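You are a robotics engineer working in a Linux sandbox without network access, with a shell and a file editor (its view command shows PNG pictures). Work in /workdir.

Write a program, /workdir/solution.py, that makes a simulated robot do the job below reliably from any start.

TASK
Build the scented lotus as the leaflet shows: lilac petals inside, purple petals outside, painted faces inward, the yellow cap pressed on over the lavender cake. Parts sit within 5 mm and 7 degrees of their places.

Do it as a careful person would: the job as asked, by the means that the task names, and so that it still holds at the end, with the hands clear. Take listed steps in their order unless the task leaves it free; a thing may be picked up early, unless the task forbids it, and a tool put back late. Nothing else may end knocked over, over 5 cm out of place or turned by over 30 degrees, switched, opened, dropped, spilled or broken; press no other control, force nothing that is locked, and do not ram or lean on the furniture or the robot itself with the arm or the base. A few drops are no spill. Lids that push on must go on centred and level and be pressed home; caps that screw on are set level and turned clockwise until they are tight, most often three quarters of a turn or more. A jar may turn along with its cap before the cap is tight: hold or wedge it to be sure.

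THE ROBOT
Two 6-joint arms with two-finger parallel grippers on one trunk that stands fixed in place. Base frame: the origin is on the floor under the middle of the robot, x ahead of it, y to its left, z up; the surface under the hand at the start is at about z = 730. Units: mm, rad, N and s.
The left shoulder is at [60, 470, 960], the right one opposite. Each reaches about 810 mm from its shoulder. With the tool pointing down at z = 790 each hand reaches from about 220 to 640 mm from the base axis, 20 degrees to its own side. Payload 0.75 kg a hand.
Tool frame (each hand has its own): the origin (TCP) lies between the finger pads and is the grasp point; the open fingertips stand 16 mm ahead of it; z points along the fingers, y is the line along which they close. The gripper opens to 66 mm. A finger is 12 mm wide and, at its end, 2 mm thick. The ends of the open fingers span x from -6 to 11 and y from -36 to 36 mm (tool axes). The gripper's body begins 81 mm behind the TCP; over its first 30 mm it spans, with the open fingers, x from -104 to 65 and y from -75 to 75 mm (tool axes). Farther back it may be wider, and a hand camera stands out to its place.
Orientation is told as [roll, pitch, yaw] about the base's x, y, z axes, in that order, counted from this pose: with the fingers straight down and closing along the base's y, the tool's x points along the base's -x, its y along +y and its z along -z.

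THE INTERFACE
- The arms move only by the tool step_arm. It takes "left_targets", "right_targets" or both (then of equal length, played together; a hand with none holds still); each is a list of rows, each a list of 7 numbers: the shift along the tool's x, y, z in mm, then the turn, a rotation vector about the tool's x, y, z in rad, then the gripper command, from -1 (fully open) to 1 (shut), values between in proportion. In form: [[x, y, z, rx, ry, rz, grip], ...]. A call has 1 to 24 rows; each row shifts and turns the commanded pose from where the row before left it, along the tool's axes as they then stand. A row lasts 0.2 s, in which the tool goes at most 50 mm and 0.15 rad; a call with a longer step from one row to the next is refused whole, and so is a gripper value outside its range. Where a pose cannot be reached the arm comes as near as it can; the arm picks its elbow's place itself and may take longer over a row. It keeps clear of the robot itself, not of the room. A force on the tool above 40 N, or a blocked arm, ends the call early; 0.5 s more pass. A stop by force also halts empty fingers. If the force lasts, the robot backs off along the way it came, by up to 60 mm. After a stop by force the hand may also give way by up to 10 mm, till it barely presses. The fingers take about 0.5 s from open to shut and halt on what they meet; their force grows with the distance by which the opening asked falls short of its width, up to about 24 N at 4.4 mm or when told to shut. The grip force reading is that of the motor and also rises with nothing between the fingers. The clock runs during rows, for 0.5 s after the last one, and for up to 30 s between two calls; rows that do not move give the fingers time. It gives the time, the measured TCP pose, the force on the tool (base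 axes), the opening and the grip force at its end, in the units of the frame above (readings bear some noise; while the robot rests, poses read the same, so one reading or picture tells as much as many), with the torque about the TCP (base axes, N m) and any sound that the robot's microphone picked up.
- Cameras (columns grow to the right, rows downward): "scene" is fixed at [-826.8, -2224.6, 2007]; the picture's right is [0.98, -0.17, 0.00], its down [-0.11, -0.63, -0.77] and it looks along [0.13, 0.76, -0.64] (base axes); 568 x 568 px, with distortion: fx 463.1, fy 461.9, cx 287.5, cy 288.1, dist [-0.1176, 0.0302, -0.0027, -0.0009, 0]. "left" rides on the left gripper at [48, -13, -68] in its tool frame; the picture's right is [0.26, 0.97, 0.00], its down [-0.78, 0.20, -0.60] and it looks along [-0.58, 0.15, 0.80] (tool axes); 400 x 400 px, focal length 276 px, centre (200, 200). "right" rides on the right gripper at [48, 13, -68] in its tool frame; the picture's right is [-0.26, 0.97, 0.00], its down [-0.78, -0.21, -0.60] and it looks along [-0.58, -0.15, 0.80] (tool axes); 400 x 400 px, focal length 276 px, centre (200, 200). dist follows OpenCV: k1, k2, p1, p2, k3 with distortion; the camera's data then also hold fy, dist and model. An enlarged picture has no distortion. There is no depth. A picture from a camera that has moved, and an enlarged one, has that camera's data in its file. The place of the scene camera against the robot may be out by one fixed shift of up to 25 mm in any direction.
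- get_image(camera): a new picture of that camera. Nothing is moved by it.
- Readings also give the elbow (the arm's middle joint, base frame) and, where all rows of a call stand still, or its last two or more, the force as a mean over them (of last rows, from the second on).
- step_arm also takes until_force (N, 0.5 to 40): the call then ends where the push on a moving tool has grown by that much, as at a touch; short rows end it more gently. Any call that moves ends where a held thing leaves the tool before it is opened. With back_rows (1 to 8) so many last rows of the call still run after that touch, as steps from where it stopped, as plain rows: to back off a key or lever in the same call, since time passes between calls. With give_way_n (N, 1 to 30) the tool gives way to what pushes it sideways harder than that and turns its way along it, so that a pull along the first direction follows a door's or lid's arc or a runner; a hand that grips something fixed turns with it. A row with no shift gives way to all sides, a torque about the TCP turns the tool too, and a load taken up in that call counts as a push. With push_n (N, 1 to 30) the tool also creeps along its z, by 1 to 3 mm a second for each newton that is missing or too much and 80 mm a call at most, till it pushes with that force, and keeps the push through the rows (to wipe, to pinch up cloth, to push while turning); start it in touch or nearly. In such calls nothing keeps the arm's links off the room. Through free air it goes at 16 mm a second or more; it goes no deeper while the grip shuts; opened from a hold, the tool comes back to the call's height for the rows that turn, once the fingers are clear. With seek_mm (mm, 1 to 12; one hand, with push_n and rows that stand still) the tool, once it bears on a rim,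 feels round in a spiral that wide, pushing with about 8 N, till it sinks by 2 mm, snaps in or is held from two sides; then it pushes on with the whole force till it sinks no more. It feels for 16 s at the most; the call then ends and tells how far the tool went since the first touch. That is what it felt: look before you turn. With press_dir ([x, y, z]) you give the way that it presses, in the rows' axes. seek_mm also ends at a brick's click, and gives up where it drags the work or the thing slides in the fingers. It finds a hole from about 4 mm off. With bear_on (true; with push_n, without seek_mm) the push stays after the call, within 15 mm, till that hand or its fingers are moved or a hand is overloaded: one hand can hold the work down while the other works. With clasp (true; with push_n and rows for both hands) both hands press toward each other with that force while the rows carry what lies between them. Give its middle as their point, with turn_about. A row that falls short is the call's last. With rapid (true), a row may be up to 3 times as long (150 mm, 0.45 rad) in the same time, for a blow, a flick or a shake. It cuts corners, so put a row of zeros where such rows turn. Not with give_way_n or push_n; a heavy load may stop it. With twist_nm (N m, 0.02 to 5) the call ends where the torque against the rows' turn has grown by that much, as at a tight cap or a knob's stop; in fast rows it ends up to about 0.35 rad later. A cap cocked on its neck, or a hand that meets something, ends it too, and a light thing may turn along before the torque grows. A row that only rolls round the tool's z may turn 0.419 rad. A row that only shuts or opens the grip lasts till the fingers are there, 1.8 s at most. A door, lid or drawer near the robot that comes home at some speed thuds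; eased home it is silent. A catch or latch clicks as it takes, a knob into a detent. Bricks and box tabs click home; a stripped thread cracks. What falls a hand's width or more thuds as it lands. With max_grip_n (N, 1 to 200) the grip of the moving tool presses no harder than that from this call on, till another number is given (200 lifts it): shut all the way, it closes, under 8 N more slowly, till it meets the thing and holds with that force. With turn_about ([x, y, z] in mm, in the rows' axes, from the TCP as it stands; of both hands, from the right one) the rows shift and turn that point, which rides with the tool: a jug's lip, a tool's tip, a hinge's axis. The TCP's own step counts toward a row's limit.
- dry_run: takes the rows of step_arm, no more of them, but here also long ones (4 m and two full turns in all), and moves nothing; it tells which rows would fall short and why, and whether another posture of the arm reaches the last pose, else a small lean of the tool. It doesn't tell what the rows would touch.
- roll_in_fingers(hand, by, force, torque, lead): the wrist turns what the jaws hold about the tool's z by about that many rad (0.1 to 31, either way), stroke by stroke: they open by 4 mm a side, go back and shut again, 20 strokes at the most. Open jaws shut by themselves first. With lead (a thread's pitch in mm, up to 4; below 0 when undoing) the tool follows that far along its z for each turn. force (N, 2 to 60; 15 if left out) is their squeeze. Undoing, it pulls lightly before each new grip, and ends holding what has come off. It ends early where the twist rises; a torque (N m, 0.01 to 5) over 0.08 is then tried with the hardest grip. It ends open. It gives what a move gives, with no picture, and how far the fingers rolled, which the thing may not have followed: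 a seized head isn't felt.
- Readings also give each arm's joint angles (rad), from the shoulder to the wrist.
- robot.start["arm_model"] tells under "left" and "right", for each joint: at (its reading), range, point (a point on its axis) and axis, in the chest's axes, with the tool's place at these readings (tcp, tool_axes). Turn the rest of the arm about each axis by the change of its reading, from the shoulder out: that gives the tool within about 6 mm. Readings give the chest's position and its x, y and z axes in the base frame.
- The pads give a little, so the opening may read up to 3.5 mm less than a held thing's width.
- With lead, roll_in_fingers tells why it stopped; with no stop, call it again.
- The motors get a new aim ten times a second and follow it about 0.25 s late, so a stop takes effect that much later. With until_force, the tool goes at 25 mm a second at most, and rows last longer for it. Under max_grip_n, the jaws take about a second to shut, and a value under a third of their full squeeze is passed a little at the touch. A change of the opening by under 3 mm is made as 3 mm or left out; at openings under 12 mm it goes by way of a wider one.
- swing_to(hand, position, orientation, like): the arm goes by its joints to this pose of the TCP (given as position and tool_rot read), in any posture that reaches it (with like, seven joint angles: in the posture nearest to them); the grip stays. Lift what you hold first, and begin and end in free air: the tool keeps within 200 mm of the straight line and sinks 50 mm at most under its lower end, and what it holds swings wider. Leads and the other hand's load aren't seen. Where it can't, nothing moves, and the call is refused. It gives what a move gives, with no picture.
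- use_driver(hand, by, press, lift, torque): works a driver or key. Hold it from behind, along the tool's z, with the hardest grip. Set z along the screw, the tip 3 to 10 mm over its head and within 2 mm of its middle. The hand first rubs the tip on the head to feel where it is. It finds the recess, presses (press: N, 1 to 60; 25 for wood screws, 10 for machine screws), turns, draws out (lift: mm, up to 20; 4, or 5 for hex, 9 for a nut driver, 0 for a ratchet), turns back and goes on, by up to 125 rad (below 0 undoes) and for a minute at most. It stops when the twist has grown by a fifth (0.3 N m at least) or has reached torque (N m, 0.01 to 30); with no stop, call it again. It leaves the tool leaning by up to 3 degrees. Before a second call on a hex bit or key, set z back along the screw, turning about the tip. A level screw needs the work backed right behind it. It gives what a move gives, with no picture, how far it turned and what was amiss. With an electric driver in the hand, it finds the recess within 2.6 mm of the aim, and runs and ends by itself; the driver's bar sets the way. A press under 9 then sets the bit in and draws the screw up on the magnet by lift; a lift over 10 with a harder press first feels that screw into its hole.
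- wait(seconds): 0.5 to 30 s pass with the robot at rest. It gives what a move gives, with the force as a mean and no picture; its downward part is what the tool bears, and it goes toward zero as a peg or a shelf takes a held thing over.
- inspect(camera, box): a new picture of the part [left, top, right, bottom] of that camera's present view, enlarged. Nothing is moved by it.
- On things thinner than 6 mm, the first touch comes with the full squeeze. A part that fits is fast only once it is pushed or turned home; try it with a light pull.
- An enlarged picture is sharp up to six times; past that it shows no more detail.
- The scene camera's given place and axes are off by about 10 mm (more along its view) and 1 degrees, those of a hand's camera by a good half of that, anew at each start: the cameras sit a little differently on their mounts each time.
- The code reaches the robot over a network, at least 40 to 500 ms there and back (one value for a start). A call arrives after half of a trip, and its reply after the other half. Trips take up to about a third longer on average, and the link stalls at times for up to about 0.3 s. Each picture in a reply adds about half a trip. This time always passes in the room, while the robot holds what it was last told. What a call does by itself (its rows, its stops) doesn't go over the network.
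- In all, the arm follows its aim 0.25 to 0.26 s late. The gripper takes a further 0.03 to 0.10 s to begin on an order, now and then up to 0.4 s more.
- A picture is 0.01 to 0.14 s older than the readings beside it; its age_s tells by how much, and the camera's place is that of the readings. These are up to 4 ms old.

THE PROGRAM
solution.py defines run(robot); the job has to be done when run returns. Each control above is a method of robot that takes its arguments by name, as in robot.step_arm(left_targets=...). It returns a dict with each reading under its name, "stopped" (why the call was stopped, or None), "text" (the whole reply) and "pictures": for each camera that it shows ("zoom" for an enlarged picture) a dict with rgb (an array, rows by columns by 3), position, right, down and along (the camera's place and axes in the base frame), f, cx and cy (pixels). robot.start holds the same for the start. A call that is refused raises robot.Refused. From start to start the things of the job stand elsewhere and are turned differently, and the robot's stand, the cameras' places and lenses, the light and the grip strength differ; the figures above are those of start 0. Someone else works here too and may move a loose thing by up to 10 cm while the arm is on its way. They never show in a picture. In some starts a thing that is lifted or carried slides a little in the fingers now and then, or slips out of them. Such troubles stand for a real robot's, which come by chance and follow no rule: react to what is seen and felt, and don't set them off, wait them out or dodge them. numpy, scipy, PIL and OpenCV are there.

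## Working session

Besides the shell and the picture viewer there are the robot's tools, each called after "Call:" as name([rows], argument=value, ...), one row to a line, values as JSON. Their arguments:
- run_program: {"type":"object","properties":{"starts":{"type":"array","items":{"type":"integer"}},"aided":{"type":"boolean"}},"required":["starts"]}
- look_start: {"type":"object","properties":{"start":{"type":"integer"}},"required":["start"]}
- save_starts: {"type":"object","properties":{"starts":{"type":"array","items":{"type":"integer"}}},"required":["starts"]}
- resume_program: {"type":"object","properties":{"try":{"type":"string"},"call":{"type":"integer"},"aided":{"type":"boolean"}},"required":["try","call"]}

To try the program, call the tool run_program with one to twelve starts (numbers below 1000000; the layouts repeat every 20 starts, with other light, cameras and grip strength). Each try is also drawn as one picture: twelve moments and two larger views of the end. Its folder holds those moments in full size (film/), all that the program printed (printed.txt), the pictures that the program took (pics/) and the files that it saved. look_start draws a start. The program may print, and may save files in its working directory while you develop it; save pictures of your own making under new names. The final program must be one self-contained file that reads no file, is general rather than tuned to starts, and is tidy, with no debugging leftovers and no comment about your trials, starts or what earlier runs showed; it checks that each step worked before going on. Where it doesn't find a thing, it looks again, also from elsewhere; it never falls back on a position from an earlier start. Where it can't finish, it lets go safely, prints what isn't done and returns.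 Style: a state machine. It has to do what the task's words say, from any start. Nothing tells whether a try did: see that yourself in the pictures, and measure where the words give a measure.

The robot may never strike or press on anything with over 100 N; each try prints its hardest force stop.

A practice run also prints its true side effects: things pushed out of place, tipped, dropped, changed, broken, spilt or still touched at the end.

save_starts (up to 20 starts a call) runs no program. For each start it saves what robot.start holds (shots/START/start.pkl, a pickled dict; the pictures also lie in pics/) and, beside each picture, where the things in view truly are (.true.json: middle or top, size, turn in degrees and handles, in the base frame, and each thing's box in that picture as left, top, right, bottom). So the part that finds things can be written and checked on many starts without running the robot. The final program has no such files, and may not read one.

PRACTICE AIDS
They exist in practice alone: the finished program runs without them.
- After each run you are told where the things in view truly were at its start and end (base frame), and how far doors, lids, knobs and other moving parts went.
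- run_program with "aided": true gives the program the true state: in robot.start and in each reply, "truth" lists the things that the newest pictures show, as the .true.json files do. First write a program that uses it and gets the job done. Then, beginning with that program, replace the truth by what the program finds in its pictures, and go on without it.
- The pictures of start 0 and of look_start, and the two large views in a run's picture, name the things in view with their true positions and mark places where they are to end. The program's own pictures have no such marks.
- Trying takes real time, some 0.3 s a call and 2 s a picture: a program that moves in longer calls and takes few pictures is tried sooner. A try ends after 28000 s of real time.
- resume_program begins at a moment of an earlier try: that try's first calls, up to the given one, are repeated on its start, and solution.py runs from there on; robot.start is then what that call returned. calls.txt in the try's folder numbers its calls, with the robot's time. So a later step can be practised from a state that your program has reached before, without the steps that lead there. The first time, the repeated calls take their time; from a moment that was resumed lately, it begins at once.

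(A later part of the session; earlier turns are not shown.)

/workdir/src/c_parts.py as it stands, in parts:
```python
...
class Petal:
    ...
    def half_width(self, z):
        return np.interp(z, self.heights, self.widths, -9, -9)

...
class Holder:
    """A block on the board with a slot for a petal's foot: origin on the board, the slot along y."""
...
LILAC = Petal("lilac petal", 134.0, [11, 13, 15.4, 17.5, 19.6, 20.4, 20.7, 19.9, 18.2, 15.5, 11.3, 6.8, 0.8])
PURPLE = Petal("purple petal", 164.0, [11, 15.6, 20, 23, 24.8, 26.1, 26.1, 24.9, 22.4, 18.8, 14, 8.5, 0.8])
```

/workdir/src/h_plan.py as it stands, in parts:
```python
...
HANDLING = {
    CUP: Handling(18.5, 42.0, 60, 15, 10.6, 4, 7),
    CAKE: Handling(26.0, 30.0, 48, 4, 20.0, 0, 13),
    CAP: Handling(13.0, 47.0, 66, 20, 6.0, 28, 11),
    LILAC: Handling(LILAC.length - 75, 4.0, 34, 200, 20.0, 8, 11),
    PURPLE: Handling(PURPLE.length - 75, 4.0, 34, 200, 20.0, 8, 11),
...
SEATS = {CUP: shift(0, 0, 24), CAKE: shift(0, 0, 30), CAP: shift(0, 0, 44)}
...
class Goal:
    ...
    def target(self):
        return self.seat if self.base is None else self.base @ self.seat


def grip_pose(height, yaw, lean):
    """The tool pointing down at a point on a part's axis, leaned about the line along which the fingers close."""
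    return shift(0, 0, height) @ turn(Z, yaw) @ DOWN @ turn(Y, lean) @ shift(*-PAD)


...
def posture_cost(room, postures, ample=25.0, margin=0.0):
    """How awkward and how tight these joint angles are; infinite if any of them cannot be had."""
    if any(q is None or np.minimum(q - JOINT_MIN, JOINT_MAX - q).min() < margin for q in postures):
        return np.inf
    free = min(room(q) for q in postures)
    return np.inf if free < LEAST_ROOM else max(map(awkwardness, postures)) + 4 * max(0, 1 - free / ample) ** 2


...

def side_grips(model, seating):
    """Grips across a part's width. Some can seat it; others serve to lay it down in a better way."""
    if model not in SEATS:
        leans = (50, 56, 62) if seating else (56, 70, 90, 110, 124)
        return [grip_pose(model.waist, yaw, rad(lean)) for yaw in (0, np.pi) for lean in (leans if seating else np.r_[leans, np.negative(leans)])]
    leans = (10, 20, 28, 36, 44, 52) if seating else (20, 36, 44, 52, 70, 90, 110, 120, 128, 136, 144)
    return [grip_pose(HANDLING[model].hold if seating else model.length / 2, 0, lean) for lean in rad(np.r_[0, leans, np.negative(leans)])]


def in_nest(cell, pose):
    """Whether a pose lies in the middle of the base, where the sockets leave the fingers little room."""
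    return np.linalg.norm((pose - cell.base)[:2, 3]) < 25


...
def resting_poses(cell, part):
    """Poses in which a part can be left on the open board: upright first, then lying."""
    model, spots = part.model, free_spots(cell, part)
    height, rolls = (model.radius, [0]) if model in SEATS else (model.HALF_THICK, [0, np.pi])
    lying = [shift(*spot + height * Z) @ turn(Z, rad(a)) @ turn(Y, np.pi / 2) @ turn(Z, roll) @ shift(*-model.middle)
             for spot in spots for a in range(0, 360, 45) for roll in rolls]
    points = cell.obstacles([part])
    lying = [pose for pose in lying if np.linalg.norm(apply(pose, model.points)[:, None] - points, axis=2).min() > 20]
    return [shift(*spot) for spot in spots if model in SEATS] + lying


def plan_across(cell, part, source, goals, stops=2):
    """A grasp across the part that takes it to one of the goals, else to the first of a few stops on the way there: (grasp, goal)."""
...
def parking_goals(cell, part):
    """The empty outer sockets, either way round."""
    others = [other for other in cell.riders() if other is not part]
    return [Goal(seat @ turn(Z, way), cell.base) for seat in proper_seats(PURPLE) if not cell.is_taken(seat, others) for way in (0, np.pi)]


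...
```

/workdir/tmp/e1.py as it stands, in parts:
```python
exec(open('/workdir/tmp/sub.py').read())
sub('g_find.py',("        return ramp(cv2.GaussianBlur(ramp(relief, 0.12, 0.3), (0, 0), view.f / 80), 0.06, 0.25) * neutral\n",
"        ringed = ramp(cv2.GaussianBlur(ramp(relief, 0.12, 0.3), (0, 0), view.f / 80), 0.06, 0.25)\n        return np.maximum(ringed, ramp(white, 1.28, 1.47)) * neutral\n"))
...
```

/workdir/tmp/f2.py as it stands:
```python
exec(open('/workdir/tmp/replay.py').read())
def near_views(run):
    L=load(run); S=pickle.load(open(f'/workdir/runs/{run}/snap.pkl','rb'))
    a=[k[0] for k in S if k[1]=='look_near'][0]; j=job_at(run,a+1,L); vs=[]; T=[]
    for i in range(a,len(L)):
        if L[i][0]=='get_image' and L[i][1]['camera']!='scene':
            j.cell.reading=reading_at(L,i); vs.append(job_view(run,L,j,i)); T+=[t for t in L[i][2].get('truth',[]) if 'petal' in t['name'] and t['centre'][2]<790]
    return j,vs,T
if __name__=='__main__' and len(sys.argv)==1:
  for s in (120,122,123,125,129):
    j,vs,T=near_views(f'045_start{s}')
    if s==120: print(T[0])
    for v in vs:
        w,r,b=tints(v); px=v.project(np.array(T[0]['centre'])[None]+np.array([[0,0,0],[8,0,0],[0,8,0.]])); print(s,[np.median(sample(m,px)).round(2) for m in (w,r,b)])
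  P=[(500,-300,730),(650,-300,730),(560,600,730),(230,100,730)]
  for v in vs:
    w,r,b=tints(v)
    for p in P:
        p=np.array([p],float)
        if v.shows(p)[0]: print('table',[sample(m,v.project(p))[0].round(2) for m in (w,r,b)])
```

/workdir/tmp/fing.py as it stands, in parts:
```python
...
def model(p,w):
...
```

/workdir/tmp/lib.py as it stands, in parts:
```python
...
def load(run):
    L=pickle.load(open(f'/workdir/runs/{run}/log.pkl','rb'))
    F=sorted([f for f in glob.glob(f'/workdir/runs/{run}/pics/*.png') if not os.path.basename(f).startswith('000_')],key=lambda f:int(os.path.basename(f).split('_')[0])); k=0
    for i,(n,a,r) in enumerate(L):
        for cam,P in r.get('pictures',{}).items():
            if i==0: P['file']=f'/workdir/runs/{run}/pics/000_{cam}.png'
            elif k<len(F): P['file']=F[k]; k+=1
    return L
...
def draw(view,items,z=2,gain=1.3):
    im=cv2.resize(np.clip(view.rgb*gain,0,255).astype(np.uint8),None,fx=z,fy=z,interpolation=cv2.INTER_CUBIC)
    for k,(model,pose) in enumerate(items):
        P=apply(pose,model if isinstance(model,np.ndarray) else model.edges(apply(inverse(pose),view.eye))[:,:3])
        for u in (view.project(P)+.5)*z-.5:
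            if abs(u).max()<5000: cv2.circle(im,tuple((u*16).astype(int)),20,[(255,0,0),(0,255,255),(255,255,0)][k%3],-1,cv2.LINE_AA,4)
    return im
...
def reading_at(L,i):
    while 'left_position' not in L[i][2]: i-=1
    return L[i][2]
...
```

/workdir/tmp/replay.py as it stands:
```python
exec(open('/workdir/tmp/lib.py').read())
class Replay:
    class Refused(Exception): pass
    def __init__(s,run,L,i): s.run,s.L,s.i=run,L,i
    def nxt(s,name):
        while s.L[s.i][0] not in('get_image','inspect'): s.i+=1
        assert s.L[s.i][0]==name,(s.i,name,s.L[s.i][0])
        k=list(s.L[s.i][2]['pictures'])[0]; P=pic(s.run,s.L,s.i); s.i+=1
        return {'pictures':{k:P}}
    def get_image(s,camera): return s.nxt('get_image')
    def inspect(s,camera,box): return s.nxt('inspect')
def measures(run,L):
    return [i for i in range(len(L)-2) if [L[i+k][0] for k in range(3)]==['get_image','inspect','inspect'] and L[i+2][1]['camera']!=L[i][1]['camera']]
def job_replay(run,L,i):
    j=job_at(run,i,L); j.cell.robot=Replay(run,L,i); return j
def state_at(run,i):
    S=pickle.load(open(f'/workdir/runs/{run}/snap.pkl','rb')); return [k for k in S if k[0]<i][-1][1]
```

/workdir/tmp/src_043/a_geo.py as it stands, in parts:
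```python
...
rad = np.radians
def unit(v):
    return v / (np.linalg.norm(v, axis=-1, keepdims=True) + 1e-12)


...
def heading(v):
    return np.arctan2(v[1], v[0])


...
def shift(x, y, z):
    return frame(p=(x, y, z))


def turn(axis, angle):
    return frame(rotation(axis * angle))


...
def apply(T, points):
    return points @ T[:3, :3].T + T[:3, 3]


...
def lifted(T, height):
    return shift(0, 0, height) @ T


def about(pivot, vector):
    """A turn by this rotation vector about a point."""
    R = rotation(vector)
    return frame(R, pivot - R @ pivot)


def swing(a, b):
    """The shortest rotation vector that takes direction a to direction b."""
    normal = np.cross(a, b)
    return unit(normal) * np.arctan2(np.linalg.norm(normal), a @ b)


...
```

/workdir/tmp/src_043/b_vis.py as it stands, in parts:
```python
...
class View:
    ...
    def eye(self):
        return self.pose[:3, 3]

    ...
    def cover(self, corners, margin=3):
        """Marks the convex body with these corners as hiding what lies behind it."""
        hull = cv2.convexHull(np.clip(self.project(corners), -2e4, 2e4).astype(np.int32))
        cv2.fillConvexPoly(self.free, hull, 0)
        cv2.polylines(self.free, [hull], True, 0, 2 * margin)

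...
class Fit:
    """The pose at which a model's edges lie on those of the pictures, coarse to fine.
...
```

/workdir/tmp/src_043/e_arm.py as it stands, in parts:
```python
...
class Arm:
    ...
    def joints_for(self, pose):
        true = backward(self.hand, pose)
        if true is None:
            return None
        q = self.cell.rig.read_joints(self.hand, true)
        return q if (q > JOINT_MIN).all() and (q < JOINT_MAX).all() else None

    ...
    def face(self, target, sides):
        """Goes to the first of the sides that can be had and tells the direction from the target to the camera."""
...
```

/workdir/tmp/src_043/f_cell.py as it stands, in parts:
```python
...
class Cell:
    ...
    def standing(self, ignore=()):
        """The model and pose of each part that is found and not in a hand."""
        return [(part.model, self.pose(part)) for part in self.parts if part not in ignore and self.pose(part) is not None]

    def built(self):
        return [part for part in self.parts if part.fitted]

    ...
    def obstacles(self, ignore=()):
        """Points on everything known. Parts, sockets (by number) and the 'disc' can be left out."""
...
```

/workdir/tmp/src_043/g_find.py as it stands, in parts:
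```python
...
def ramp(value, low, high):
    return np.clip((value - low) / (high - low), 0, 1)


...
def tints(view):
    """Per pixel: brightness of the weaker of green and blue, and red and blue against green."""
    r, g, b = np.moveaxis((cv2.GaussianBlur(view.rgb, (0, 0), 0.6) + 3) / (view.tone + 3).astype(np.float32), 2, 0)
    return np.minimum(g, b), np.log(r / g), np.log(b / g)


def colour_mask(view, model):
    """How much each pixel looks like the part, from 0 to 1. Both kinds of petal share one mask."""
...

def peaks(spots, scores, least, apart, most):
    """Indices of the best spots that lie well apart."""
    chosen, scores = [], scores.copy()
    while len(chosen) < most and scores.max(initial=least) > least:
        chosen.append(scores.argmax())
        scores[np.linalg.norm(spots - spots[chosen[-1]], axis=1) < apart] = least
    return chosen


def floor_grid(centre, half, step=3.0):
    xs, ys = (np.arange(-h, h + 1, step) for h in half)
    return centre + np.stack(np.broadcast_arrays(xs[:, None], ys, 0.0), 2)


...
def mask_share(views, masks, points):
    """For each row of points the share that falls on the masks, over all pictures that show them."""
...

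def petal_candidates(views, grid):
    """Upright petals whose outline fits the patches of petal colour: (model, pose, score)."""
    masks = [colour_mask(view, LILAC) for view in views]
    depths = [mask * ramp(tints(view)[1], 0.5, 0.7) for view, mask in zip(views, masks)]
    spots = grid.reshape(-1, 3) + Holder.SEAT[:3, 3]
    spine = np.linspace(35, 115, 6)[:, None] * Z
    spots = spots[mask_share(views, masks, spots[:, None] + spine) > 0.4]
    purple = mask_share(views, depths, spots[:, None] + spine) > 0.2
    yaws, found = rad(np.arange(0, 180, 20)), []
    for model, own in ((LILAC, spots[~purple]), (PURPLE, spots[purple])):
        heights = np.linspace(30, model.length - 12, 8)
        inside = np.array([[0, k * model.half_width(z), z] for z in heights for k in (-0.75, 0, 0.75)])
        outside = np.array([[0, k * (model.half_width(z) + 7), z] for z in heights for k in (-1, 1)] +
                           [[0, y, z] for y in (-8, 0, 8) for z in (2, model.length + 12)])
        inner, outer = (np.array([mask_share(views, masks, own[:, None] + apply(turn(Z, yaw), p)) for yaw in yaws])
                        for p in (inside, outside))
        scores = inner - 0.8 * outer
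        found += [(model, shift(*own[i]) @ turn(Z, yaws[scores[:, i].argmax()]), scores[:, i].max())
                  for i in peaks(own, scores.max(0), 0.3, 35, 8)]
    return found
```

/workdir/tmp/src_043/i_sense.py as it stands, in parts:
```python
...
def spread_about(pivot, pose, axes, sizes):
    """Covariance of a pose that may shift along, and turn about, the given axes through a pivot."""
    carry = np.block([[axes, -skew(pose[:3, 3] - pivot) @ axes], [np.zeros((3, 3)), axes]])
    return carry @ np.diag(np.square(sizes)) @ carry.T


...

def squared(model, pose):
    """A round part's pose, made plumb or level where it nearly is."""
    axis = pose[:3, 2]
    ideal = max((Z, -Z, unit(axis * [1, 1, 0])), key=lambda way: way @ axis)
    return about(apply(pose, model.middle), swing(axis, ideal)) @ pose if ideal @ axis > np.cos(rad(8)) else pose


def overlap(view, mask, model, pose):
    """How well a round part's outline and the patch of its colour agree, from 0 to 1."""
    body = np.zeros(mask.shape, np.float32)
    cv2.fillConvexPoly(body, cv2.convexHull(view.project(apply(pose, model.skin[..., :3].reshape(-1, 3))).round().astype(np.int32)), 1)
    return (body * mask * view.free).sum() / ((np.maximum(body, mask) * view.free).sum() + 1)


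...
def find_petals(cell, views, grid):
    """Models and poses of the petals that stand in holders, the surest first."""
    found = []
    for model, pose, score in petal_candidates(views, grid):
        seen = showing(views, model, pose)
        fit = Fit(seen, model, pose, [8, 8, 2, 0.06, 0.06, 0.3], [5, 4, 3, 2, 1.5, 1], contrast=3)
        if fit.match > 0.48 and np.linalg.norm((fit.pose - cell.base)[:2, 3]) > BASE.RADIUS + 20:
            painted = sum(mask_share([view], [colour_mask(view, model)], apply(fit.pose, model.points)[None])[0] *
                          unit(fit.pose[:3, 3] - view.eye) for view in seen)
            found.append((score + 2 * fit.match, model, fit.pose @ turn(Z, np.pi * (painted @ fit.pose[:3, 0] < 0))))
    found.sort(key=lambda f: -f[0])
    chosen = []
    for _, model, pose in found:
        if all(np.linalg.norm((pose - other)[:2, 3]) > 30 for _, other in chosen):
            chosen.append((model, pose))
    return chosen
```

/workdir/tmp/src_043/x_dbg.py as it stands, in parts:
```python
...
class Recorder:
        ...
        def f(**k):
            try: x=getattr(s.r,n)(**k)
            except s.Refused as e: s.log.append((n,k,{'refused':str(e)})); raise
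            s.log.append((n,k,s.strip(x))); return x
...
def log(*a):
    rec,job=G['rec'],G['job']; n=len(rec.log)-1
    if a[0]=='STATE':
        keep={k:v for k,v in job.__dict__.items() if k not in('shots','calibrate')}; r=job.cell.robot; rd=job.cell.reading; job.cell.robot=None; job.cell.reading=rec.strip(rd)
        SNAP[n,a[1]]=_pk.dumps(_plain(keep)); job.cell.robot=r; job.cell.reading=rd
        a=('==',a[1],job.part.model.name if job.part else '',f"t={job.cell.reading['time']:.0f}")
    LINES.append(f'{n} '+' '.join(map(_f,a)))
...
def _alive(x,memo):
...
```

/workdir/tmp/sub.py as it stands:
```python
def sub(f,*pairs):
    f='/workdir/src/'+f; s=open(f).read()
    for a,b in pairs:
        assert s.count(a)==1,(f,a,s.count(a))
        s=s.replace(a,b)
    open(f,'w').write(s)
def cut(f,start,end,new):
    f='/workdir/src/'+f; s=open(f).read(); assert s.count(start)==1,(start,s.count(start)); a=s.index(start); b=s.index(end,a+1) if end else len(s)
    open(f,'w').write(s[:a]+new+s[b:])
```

```bash
cd /workdir && python3 - <<'E'
import sys; sys.path.insert(0,'tmp')
from sub import sub,cut
sub('g_find.py',("""def peaks(spots""",'''def bare_mask(view):
    """How much each pixel looks like the unpainted back of a petal."""
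    white, red, blue = tints(view)
    return ramp(-np.abs(red - 0.13), -0.08, -0.04) * ramp(-np.abs(blue + 0.16), -0.11, -0.06) * ramp(white, 0.55, 0.7)


def peaks(spots'''))
cut('g_find.py','def petal_candidates(',None,'''def outline_peaks(views, masks, model, spots, turns, most):
    """The turns of a petal, set on the spots, at which its outline fits the masks best: (pose, score)."""
    heights = np.linspace(30, model.length - 12, 8)
    inside = np.array([[0, k * model.half_width(z), z] for z in heights for k in (-0.75, 0, 0.75)])
    outside = np.array([[0, k * (model.half_width(z) + 7), z] for z in heights for k in (-1, 1)] +
                       [[0, y, z] for y in (-8, 0, 8) for z in (2, model.length + 12)])
    inner, outer = (np.array([mask_share(views, masks, spots[:, None] + apply(T, points)) for T in turns]) for points in (inside, outside))
    scores = inner - 0.8 * outer
    return [(shift(*spots[i]) @ turns[scores[:, i].argmax()], scores[:, i].max()) for i in peaks(spots, scores.max(0), 0.3, 35, most)]


def standing_candidates(views, grid):
    """Upright petals whose outline fits the patches of petal colour: (model, pose, score)."""
    masks = [colour_mask(view, LILAC) for view in views]
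    depths = [mask * ramp(tints(view)[1], 0.5, 0.7) for view, mask in zip(views, masks)]
    spots = grid.reshape(-1, 3) + Holder.SEAT[:3, 3]
    spine = np.linspace(35, 115, 6)[:, None] * Z
    spots = spots[mask_share(views, masks, spots[:, None] + spine) > 0.4]
    purple = mask_share(views, depths, spots[:, None] + spine) > 0.2
    turns = [turn(Z, yaw) for yaw in rad(np.arange(0, 180, 20))]
    return [(model, *peak) for model, own in ((LILAC, spots[~purple]), (PURPLE, spots[purple]))
            for peak in outline_peaks(views, masks, model, own, turns, 8)]


def lying(model, yaw, roll=0.0):
    """A part laid on its side with its middle at the origin; without a roll a petal shows its painted face."""
    return turn(Z, yaw) @ turn(Y, np.pi / 2) @ turn(Z, roll) @ shift(*-model.middle)


def fallen_candidates(views, model, grid):
    """Poses of a lying petal, either face up, whose outline fits the patches of that face's colour."""
    spots, found = np.vstack([grid[::2, ::2].reshape(-1, 3) + height * Z for height in (2, 14, 26)]), []
    for roll, masks in ((0, [colour_mask(view, model) for view in views]), (np.pi, [bare_mask(view) for view in views])):
        own = spots[mask_share(views, masks, spots[:, None]) > 0.5]
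        found += outline_peaks(views, masks, model, own, [lying(model, yaw, roll) for yaw in rad(np.arange(0, 360, 10))], 2)
    return [pose for pose, _ in found]
''')
sub('i_sense.py',("for model, pose, score in petal_candidates(views, grid):","for model, pose, score in standing_candidates(views, grid):"))
open('src/i_sense.py','a').write('''

def find_fallen(cell, views, model, grid):
    """The pose of a petal that lies on the board or is propped up on something, or None."""
    fits = []
    for view, (other, pose) in product(views, cell.standing()):
        view.cover(apply(pose, other.points))
    for pose in fallen_candidates(views, model, grid):
        middle = apply(pose, model.middle)
        for end, tilt in product((0, np.pi), (0, -0.2, 0.2)):
            guess = about(middle, end * Z) @ about(middle, tilt * pose[:3, 1]) @ pose
            spread = spread_about(middle, guess, np.eye(3), [8, 8, 6, 0.12, 0.12, 0.12])
            fits.append(Fit(views, model, guess, spread, [5, 4, 3, 2, 1.5, 1, 0.7], contrast=3))
    log("fallen", *[(f.match, f.count, apply(f.pose, model.middle), f.pose[:3, 0]) for f in sorted(fits, key=lambda f: -f.match)[:3]])
    best = max(fits, key=evidence, default=None)
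    return best.pose if best and best.match > 0.55 else None
''')
sub('h_plan.py',("""    lying = [shift(*spot + height * Z) @ turn(Z, rad(a)) @ turn(Y, np.pi / 2) @ turn(Z, roll) @ shift(*-model.middle)
             for spot in spots for a in range(0, 360, 45) for roll in rolls]
    points = cell.obstacles([part])
    lying = [pose for pose in lying if np.linalg.norm(apply(pose, model.points)[:, None] - points, axis=2).min() > 20]
    return [shift(*spot) for spot in spots if model in SEATS] + lying
""","""    laid = [shift(*spot + height * Z) @ lying(model, rad(a), roll) for spot in spots for a in range(0, 360, 45) for roll in rolls]
    points = cell.obstacles([part])
    laid = [pose for pose in laid if np.linalg.norm(apply(pose, model.points)[:, None] - points, axis=2).min() > 20]
    return [shift(*spot) for spot in spots if model in SEATS] + laid
"""))
E
cat > tmp/f3.py <<'E'
exec(open('/workdir/tmp/f2.py').read().split("if __name__")[0])
import time
VERB=True; ims=[]
for s in (120,121,122,123,124,125,128,129,130):
    run=f'045_start{s}'; j,vs,T=near_views(run); c=j.cell; t=time.time(); part=j.part
    grid=floor_grid(j.last_seen*[1,1,0]+c.rig.level*Z,(200,200)); grid=grid[grid[:,0,0]<j.home[0,3]+190]
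    pose=find_fallen(c,vs,part.model,grid)
    print(s,'true',T and (T[0]['centre'],T[0].get('tilt')),round(time.time()-t,1))
    if pose is not None:
        part.place=pose; t=time.time(); p=plan_across(c,part,pose,parking_goals(c,part))
        print('   plan',p and (p[0].arm.hand,round(p[0].cost,1),p[0].opening,round(np.degrees(np.arccos(-p[0].grip[2,2]))),p[1].base is not None,p[1].target[:3,3]),round(time.time()-t,1))
        ims.append(draw(vs[0],[(part.model,pose)],1))
while len(ims)%4: ims.append(0*ims[0])
cv2.imwrite('tmp/m.png',np.vstack([np.hstack(ims[i:i+4]) for i in range(0,len(ims),4)])[...,::-1])
E
python3 tmp/f3.py
```

```text
fallen (0.80 525 [474.04 144.7  745.3 ] [0.04 0.09 1.  ]) (0.80 531 [474.04 144.68 745.31] [0.04 0.09 1.  ]) (0.80 531 [474.03 144.68 745.28] [0.04 0.09 1.  ])
120 true ([473.0, 146.0, 741.0], 90) 0.6
   plan None 0.1
fallen (0.76 541 [ 337.69 -132.75  750.4 ] [-0.24 -0.01 -0.97]) (0.76 541 [ 337.69 -132.74  750.38] [-0.24 -0.01 -0.97]) (0.76 541 [ 337.69 -132.75  750.35] [-0.24 -0.01 -0.97])
121 true ([338.0, -137.0, 754.0], 83) 1.1
   plan None 20.4
fallen (0.81 565 [ 438.31 -139.21  743.48] [0.06 0.03 1.  ]) (0.81 566 [ 438.31 -139.21  743.53] [0.06 0.03 1.  ]) (0.81 557 [ 438.31 -139.2   743.5 ] [0.06 0.03 1.  ])
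122 true ([441.0, -132.0, 741.0], 90) 0.8
   plan None 0.2
fallen (0.62 498 [ 334.03 -213.87  753.74] [0.18 0.02 0.98]) (0.61 497 [ 333.24 -213.54  756.53] [0.17 0.07 0.98]) (0.61 497 [ 333.73 -213.79  754.67] [0.17 0.04 0.99])
123 true ([330.0, -216.0, 753.0], 88) 0.6
   plan None 0.1
fallen (0.29 231 [198.42  69.11 761.47] [0.2  0.27 0.94]) (0.21 210 [194.83  68.33 763.5 ] [0.07 0.08 0.99]) (0.20 318 [202.64  68.64 756.98] [0.11 0.35 0.93])
124 true ([-11.0, 192.0, 48.0], 90) 0.5
fallen (0.80 566 [ 431.93 -105.31  741.81] [0.06 0.01 1.  ]) (0.80 566 [ 431.93 -105.32  741.8 ] [0.06 0.01 1.  ]) (0.80 566 [ 431.94 -105.33  741.79] [0.06 0.01 1.  ])
125 true ([433.0, -101.0, 741.0], 90) 0.6
   plan None 0.1
fallen (0.78 503 [ 385.76 -159.75  739.69] [ 0.01  0.03 -1.  ]) (0.78 503 [ 385.75 -159.74  739.8 ] [ 0.01  0.03 -1.  ]) (0.78 503 [ 385.75 -159.74  739.74] [ 0.01  0.03 -1.  ])
128 true ([389.0, -164.0, 741.0], 90) 0.5
   plan None 0.2
fallen (0.80 528 [432.27 229.72 738.72] [0.01 0.02 1.  ]) (0.80 528 [432.26 229.67 738.71] [0.01 0.02 1.  ]) (0.80 528 [432.27 229.73 738.78] [0.01 0.02 1.  ])
129 true ([434.0, 231.0, 741.0], 90) 0.6
   plan None 0.1
fallen
130 true ([398.0, -202.0, 766.0], 85) 0.1
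```

```bash
cd /workdir && python3 - <<'E'
import sys; sys.path.insert(0,'tmp')
from sub import sub,cut
cut('h_plan.py','def side_grips(','def in_nest(','''def edge_grip(model, yaw, lean):
    """A grip on the edges of a lying petal, with the fingers' lowest corners level with its underside."""
    clearance = 3 * np.sin(abs(lean)) + 5 * abs(np.cos(lean)) - model.HALF_THICK
    return turn(Z, yaw) @ shift(np.sign(lean) * clearance, 0, 0) @ grip_pose(model.waist, 0, lean)


def side_grips(model, seating):
    """Grips across a part's width. Some can seat it; others serve to lay it down in a better way."""
    if model not in SEATS:
        leans = (50, 56, 62, 68) if seating else (56, 70, 90, 110, 124, -56, -70, -90, -110, -124)
        return [edge_grip(model, yaw, rad(lean)) for yaw in (0, np.pi) for lean in leans]
    leans = (10, 20, 28, 36, 44, 52) if seating else (20, 36, 44, 52, 70, 90, 110, 120, 128, 136, 144)
    return [grip_pose(HANDLING[model].hold if seating else model.length / 2, 0, lean) for lean in rad(np.r_[0, leans, np.negative(leans)])]


''')
cut('i_sense.py','def squared(','def overlap(','''def squared(model, pose):
    """A loose part's pose, made plumb or level where it nearly is."""
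    axis = pose[:3, 2 if model in SEATS else 0]
    ideal = max((Z, -Z, unit(axis * [1, 1, 0])), key=lambda way: way @ axis)
    return about(apply(pose, model.middle), swing(axis, ideal)) @ pose if ideal @ axis > np.cos(rad(8 if model in SEATS else 6.5)) else pose


''')
sub('i_sense.py',("    return best.pose if best and best.match > 0.55 else None","    return squared(model, best.pose) if best and best.match > 0.55 else None"))
E
cat > tmp/f4.py <<'E'
exec(open('/workdir/tmp/f2.py').read().split("if __name__")[0])
import time
for s in (120,121,122,123,125,128,129):
    run=f'045_start{s}'; j,vs,T=near_views(run); c=j.cell; t=time.time(); part=j.part
    grid=floor_grid(j.last_seen*[1,1,0]+c.rig.level*Z,(200,200)); grid=grid[grid[:,0,0]<j.home[0,3]+190]
    pose=find_fallen(c,vs,part.model,grid); part.place=pose
    for p in c.parts:
        if p.model in SEATS: p.place=None; p.seat=SEATS[p.model]; p.fitted=True
    print(s,apply(pose,part.model.middle),pose[:3,2],pose[:3,0],c.rig.level)
    for arm in c.arms.values():
        room=arm.room([part],2*part.model.half_width(part.model.waist)+8,alone=True); res=[]
        for g in side_grips(part.model,True)+side_grips(part.model,False):
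            tool=pose@g
            if tool[2,2]<-0.5:
                Q=[arm.joints_for(t) for t in (tool,lifted(tool,32),tool@shift(0,0,-45))]
                res.append('-' if any(q is None for q in Q) else f'{min(room(q) for q in Q):.0f}')
        print('  ',arm.hand,*res)
    t=time.time(); p=plan_across(c,part,pose,parking_goals(c,part))
    print('   plan',p and (p[0].arm.hand,round(p[0].cost,1),p[0].opening,round(np.degrees(np.arccos(-p[0].grip[2,2]))),p[1].base is not None,p[1].target[:3,3]),round(time.time()-t,1))
E
python3 tmp/f4.py
```

```text
120 [474.04 144.68 745.31] [ 0.99 -0.15 -0.  ] [0. 0. 1.] 740.6843675269022
   left - - - - - - 0 0 0 - - 0 0 0
   right - - - - - - - - - - - - - -
   plan None 0.1
121 [ 337.69 -132.75  750.4 ] [-0.41 -0.91  0.11] [-0.24 -0.01 -0.97] 740.9383008916035
   left - - - - - - - - - - - - - -
   right 6 7 7 7 6 7 6 6 - 7 7 6 2 -
   plan ('right', np.float64(5.3), 66.0, 90, False, array([ 244.85, -135.5 ,  742.94])) 2.7
122 [ 438.32 -139.31  743.19] [ 0.78 -0.63 -0.  ] [0. 0. 1.] 740.7449131412509
   left - - - - - - - - - - - - - -
   right -0 0 0 0 0 0 0 0 0 0 0 0 0 0
   plan None 0.2
123 [ 334.03 -213.87  753.74] [-0.28 -0.96  0.07] [0.18 0.02 0.98] 738.851345763311
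   left - - - - - - - - - - - - - -
   right 0 0 0 0 0 0 0 0 0 0 0 0 0 0
   plan None 0.1
125 [ 431.93 -105.31  741.81] [ 0.23 -0.97 -0.  ] [0. 0. 1.] 740.780315268962
   left - - - - - - - - 0 - - - - 5
   right -9 0 0 5 0 5 5 5 - 0 0 5 5 -
   plan ('left', np.float64(7.7), 66.0, 124, False, array([463.56, 223.15, 742.78])) 1.9
128 [ 385.76 -159.75  739.69] [ 0.96 -0.28 -0.  ] [ 0.  0. -1.] 740.3720512758103
   left - - - - - - - - - - - - - -
   right 3 3 3 2 3 1 0 0 0 3 0 0 0 0
   plan ('right', np.float64(6.7), 66.0, 62, False, array([ 300.44, -140.68,  742.37])) 1.5
129 [432.27 229.72 738.72] [ 0.13  0.99 -0.  ] [0. 0. 1.] 741.0242489119122
   left 0 0 0 0 0 0 0 0 1 0 0 0 0 1
   right - - - - - - - - - - - - - -
   plan None 0.2
```

```bash
cd /workdir && cat > tmp/f5.py <<'E'
exec(open('/workdir/tmp/f2.py').read().split("if __name__")[0])
for run,model in (('043_start203',LILAC),('043_start203',PURPLE),('043_start206',PURPLE),('043_start211',PURPLE)):
  S=pickle.load(open(f'/workdir/runs/{run}/snap.pkl','rb')); L=load(run); K=[k for k in S if k[1]=='plan']
  for k in (K[4 if model is LILAC else 9],K[7 if model is LILAC else -1]):
    j=object.__new__(Job); j.__dict__.update(_alive(pickle.loads(S[k]),{})); j.cell.reading=reading_at(L,k[0]); c=j.cell; part=j.part
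    print(run,part.model.name,len(c.built()))
    for arm in c.arms.values():
        room=arm.room([part],2*part.model.half_width(part.model.waist)+4,alone=True)
        for goal in parking_goals(c,part)[::2]:
            res=[]
            for lean in (35,42,50,56,62,68):
                tool=goal.target@edge_grip(part.model,np.pi,rad(lean))
                Q=[arm.joints_for(t) for t in (tool,lifted(tool,32),tool@shift(0,0,-45))]
                res.append('-' if any(q is None for q in Q) else f'{min(room(q) for q in Q):.0f}')
            print('  ',arm.hand,round(heading(goal.target[:,0])*57.3),*res,tool[:3,2])
E
python3 tmp/f5.py | grep -v "\- - - - - -"
```

```text
043_start203 lilac petal 3
   left 35 - - - - 53 52 [ 0.48  0.34 -0.81]
   left 107 53 53 53 - - - [-0.18  0.56 -0.81]
   left 179 53 53 53 - - - [-0.59  0.01 -0.81]
   left -109 - - - - 53 52 [-0.19 -0.56 -0.81]
   left -37 - - - - 53 52 [ 0.47 -0.35 -0.81]
   right -109 53 - - - - - [-0.19 -0.56 -0.81]
043_start203 lilac petal 6
   left -180 52 43 29 16 - - [-0.59 -0.   -0.81]
   left -108 - - - - 0 0 [-0.18 -0.56 -0.81]
   left -36 - - - - 0 0 [ 0.48 -0.35 -0.81]
   left 36 - - - 0 0 0 [ 0.48  0.35 -0.81]
   left 108 14 7 0 0 - - [-0.18  0.56 -0.81]
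   right -108 14 7 - - - - [-0.18 -0.56 -0.81]
043_start203 purple petal 8
   left 108 17 10 0 0 - - [-0.18  0.56 -0.81]
   left 180 17 10 0 0 - - [-0.59  0.   -0.81]
   left -108 - - - - 0 0 [-0.18 -0.56 -0.81]
   left -36 - - - - 0 0 [ 0.47 -0.35 -0.81]
   left 36 - - - 0 0 0 [ 0.48  0.34 -0.81]
   right -108 17 10 - - - - [-0.18 -0.56 -0.81]
043_start203 purple petal 12
   left -109 - - - - - 0 [-0.19 -0.56 -0.81]
   right -109 17 10 - - - - [-0.19 -0.56 -0.81]
043_start206 purple petal 9
043_start206 purple petal 12
043_start211 purple petal 8
   left -180 17 10 0 - - - [-0.59 -0.   -0.81]
   left -108 - - - - 0 0 [-0.18 -0.56 -0.81]
   left 36 - - - - 0 0 [ 0.48  0.35 -0.81]
   left 108 17 10 0 - - - [-0.18  0.56 -0.81]
043_start211 purple petal 12
   left -107 - - - - - 0 [-0.17 -0.56 -0.81]
```

```bash
cd /workdir && cat > tmp/f5.py <<'E'
exec(open('/workdir/tmp/f2.py').read().split("if __name__")[0])
for run in ('043_start203','043_start206','043_start211','043_start205'):
  S=pickle.load(open(f'/workdir/runs/{run}/snap.pkl','rb')); L=load(run); K=[k for k in S if k[1]=='carry']
  for k in (K[-9],K[-6],K[-4],K[-1]):
    j=object.__new__(Job); j.__dict__.update(_alive(pickle.loads(S[k]),{})); j.cell.reading=reading_at(L,k[0]); c=j.cell; part=j.part
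    for a in c.arms.values(): a.load=None
    out=[]
    for arm in c.arms.values():
        room=arm.room([part],2*part.model.half_width(part.model.waist)+4,alone=True)
        for i,h in enumerate(c.holders):
          if i in [p.holder for p in c.parts]: continue
          for yaw in (0,np.pi):
            res=[]
            for lean in (50,56,60):
                tool=h@Holder.SEAT@edge_grip(part.model,yaw,rad(lean))
                Q=[arm.joints_for(t) for t in (tool,lifted(tool,32),tool@shift(0,0,-45))]
                res.append('-' if any(q is None for q in Q) else f'{posture_cost(room,Q,25,.04):.1f}')
            if set(res)-{'-','inf'}: out.append(f"{arm.hand[0]} {h[:2,3].round()} {np.sign(tool[0,2]):+.0f}: "+' '.join(res))
    print(run,part.model.name,len(c.built()),' | '.join(out))
E
python3 tmp/f5.py
```

```text
043_start203 lilac petal 4 l [309. 254.] -1: 1.9 2.9 3.4 | l [309. 254.] +1: 0.3 0.3 0.3 | l [369. 294.] +1: 0.4 0.4 0.4
043_start203 lilac petal 7 l [309. 254.] -1: 0.1 0.1 0.3 | l [309. 254.] +1: 0.3 0.3 0.3 | l [369. 294.] -1: 0.3 - - | l [369. 294.] +1: 0.4 0.4 0.4 | l [429. 329.] +1: 0.7 0.5 0.5
043_start203 purple petal 9 l [309. 254.] -1: 0.1 0.1 0.3 | l [309. 254.] +1: 0.3 0.3 0.3 | l [369. 294.] -1: 0.3 - - | l [369. 294.] +1: 0.4 0.4 0.4 | l [429. 329.] +1: 0.7 0.5 0.5 | r [ 365. -230.] +1: 0.4 0.4 0.4 | r [ 305. -194.] +1: 0.3 0.3 0.3
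043_start203 purple petal 12 l [309. 254.] -1: 2.3 2.3 2.4 | l [309. 254.] +1: 0.3 0.3 0.3 | l [369. 294.] -1: 0.3 - - | l [369. 294.] +1: 0.4 0.4 0.4 | l [429. 329.] +1: 0.7 0.5 0.5 | r [ 485. -304.] +1: 0.9 0.6 0.7 | r [ 545. -340.] +1: 1.2 - - | r [ 425. -268.] +1: 0.6 0.4 0.4 | r [ 365. -230.] -1: 0.3 - - | r [ 365. -230.] +1: 0.4 0.4 0.4 | r [ 305. -194.] -1: 0.1 0.1 0.3 | r [ 305. -194.] +1: 0.3 0.3 0.3
043_start206 lilac petal 4 l [460. 291.] +1: 0.8 0.6 0.6 | l [401. 253.] +1: 0.5 0.4 0.4
043_start206 lilac petal 7 l [521. 328.] +1: 1.1 - - | l [460. 291.] +1: 0.8 0.6 0.6 | l [401. 253.] +1: 0.5 0.4 0.4
043_start206 purple petal 9 l [521. 328.] +1: 1.2 - - | l [460. 291.] +1: 0.8 0.6 0.5 | l [401. 253.] +1: 0.5 0.4 0.4 | r [ 459. -232.] +1: 0.6 0.4 0.4 | r [ 399. -195.] +1: 0.4 0.4 0.4
043_start206 purple petal 12 l [521. 328.] +1: 1.2 - - | l [460. 291.] +1: 0.8 0.6 0.5 | l [401. 253.] +1: 0.5 0.4 0.4 | r [ 459. -232.] +1: 0.6 0.4 0.4 | r [ 399. -195.] +1: 0.4 0.4 0.4 | r [ 641. -344.] +1: inf 1.4 - | r [ 520. -269.] +1: 0.9 0.7 0.6 | r [ 580. -305.] +1: 1.2 1.0 1.0
043_start211 lilac petal 4 l [413. 342.] +1: 0.8 - - | l [354. 305.] -1: 2.7 inf inf | l [354. 305.] +1: 0.4 0.4 0.4
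043_start211 lilac petal 7 l [413. 342.] +1: 0.8 - - | l [354. 305.] -1: 0.1 0.2 inf | l [354. 305.] +1: 0.4 0.4 0.4
043_start211 purple petal 9 l [413. 342.] +1: 0.8 inf - | l [354. 305.] -1: 0.1 0.3 inf | l [354. 305.] +1: 0.4 0.4 0.4 | r [ 417. -179.] +1: 0.4 0.4 0.4 | r [ 356. -142.] +1: 0.3 0.3 0.3
043_start211 purple petal 12 l [413. 342.] +1: 0.8 inf - | l [354. 305.] -1: 1.3 1.5 inf | l [354. 305.] +1: 0.4 0.4 0.4 | r [ 417. -179.] +1: 0.4 0.4 0.4 | r [ 597. -291.] +1: 1.2 1.0 0.9 | r [ 356. -142.] +1: 0.3 0.3 0.3 | r [ 477. -216.] +1: 0.6 0.4 0.4 | r [ 537. -254.] +1: 0.9 0.7 0.6
043_start205 lilac petal 4 l [308. 301.] -1: 2.4 inf inf | l [308. 301.] +1: 0.4 0.4 0.4 | l [369. 336.] +1: 0.6 0.6 0.7
043_start205 lilac petal 7 l [308. 301.] -1: 0.1 0.1 0.1 | l [308. 301.] +1: 0.4 0.4 0.4 | l [369. 336.] -1: 0.1 inf - | l [369. 336.] +1: 0.6 0.6 0.7
043_start205 purple petal 9 l [308. 301.] -1: 0.1 0.1 0.1 | l [308. 301.] +1: 0.4 0.4 0.4 | l [369. 336.] -1: 0.1 inf - | l [369. 336.] +1: 0.6 0.6 0.7 | r [ 363. -186.] +1: 0.3 0.3 0.3 | r [ 303. -149.] +1: 0.3 0.3 0.3
043_start205 purple petal 12 l [308. 301.] -1: 1.2 1.2 1.3 | l [308. 301.] +1: 0.4 0.4 0.4 | l [369. 336.] -1: 0.1 inf - | l [369. 336.] +1: 0.6 0.6 0.7 | r [ 363. -186.] -1: 0.4 - - | r [ 363. -186.] +1: 0.3 0.3 0.3 | r [ 423. -223.] +1: 0.5 0.4 0.4 | r [ 543. -297.] +1: 1.0 0.8 0.7 | r [ 483. -260.] +1: 0.7 0.6 0.4 | r [ 303. -149.] -1: 0.1 0.2 0.4 | r [ 303. -149.] +1: 0.3 0.3 0.3
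```

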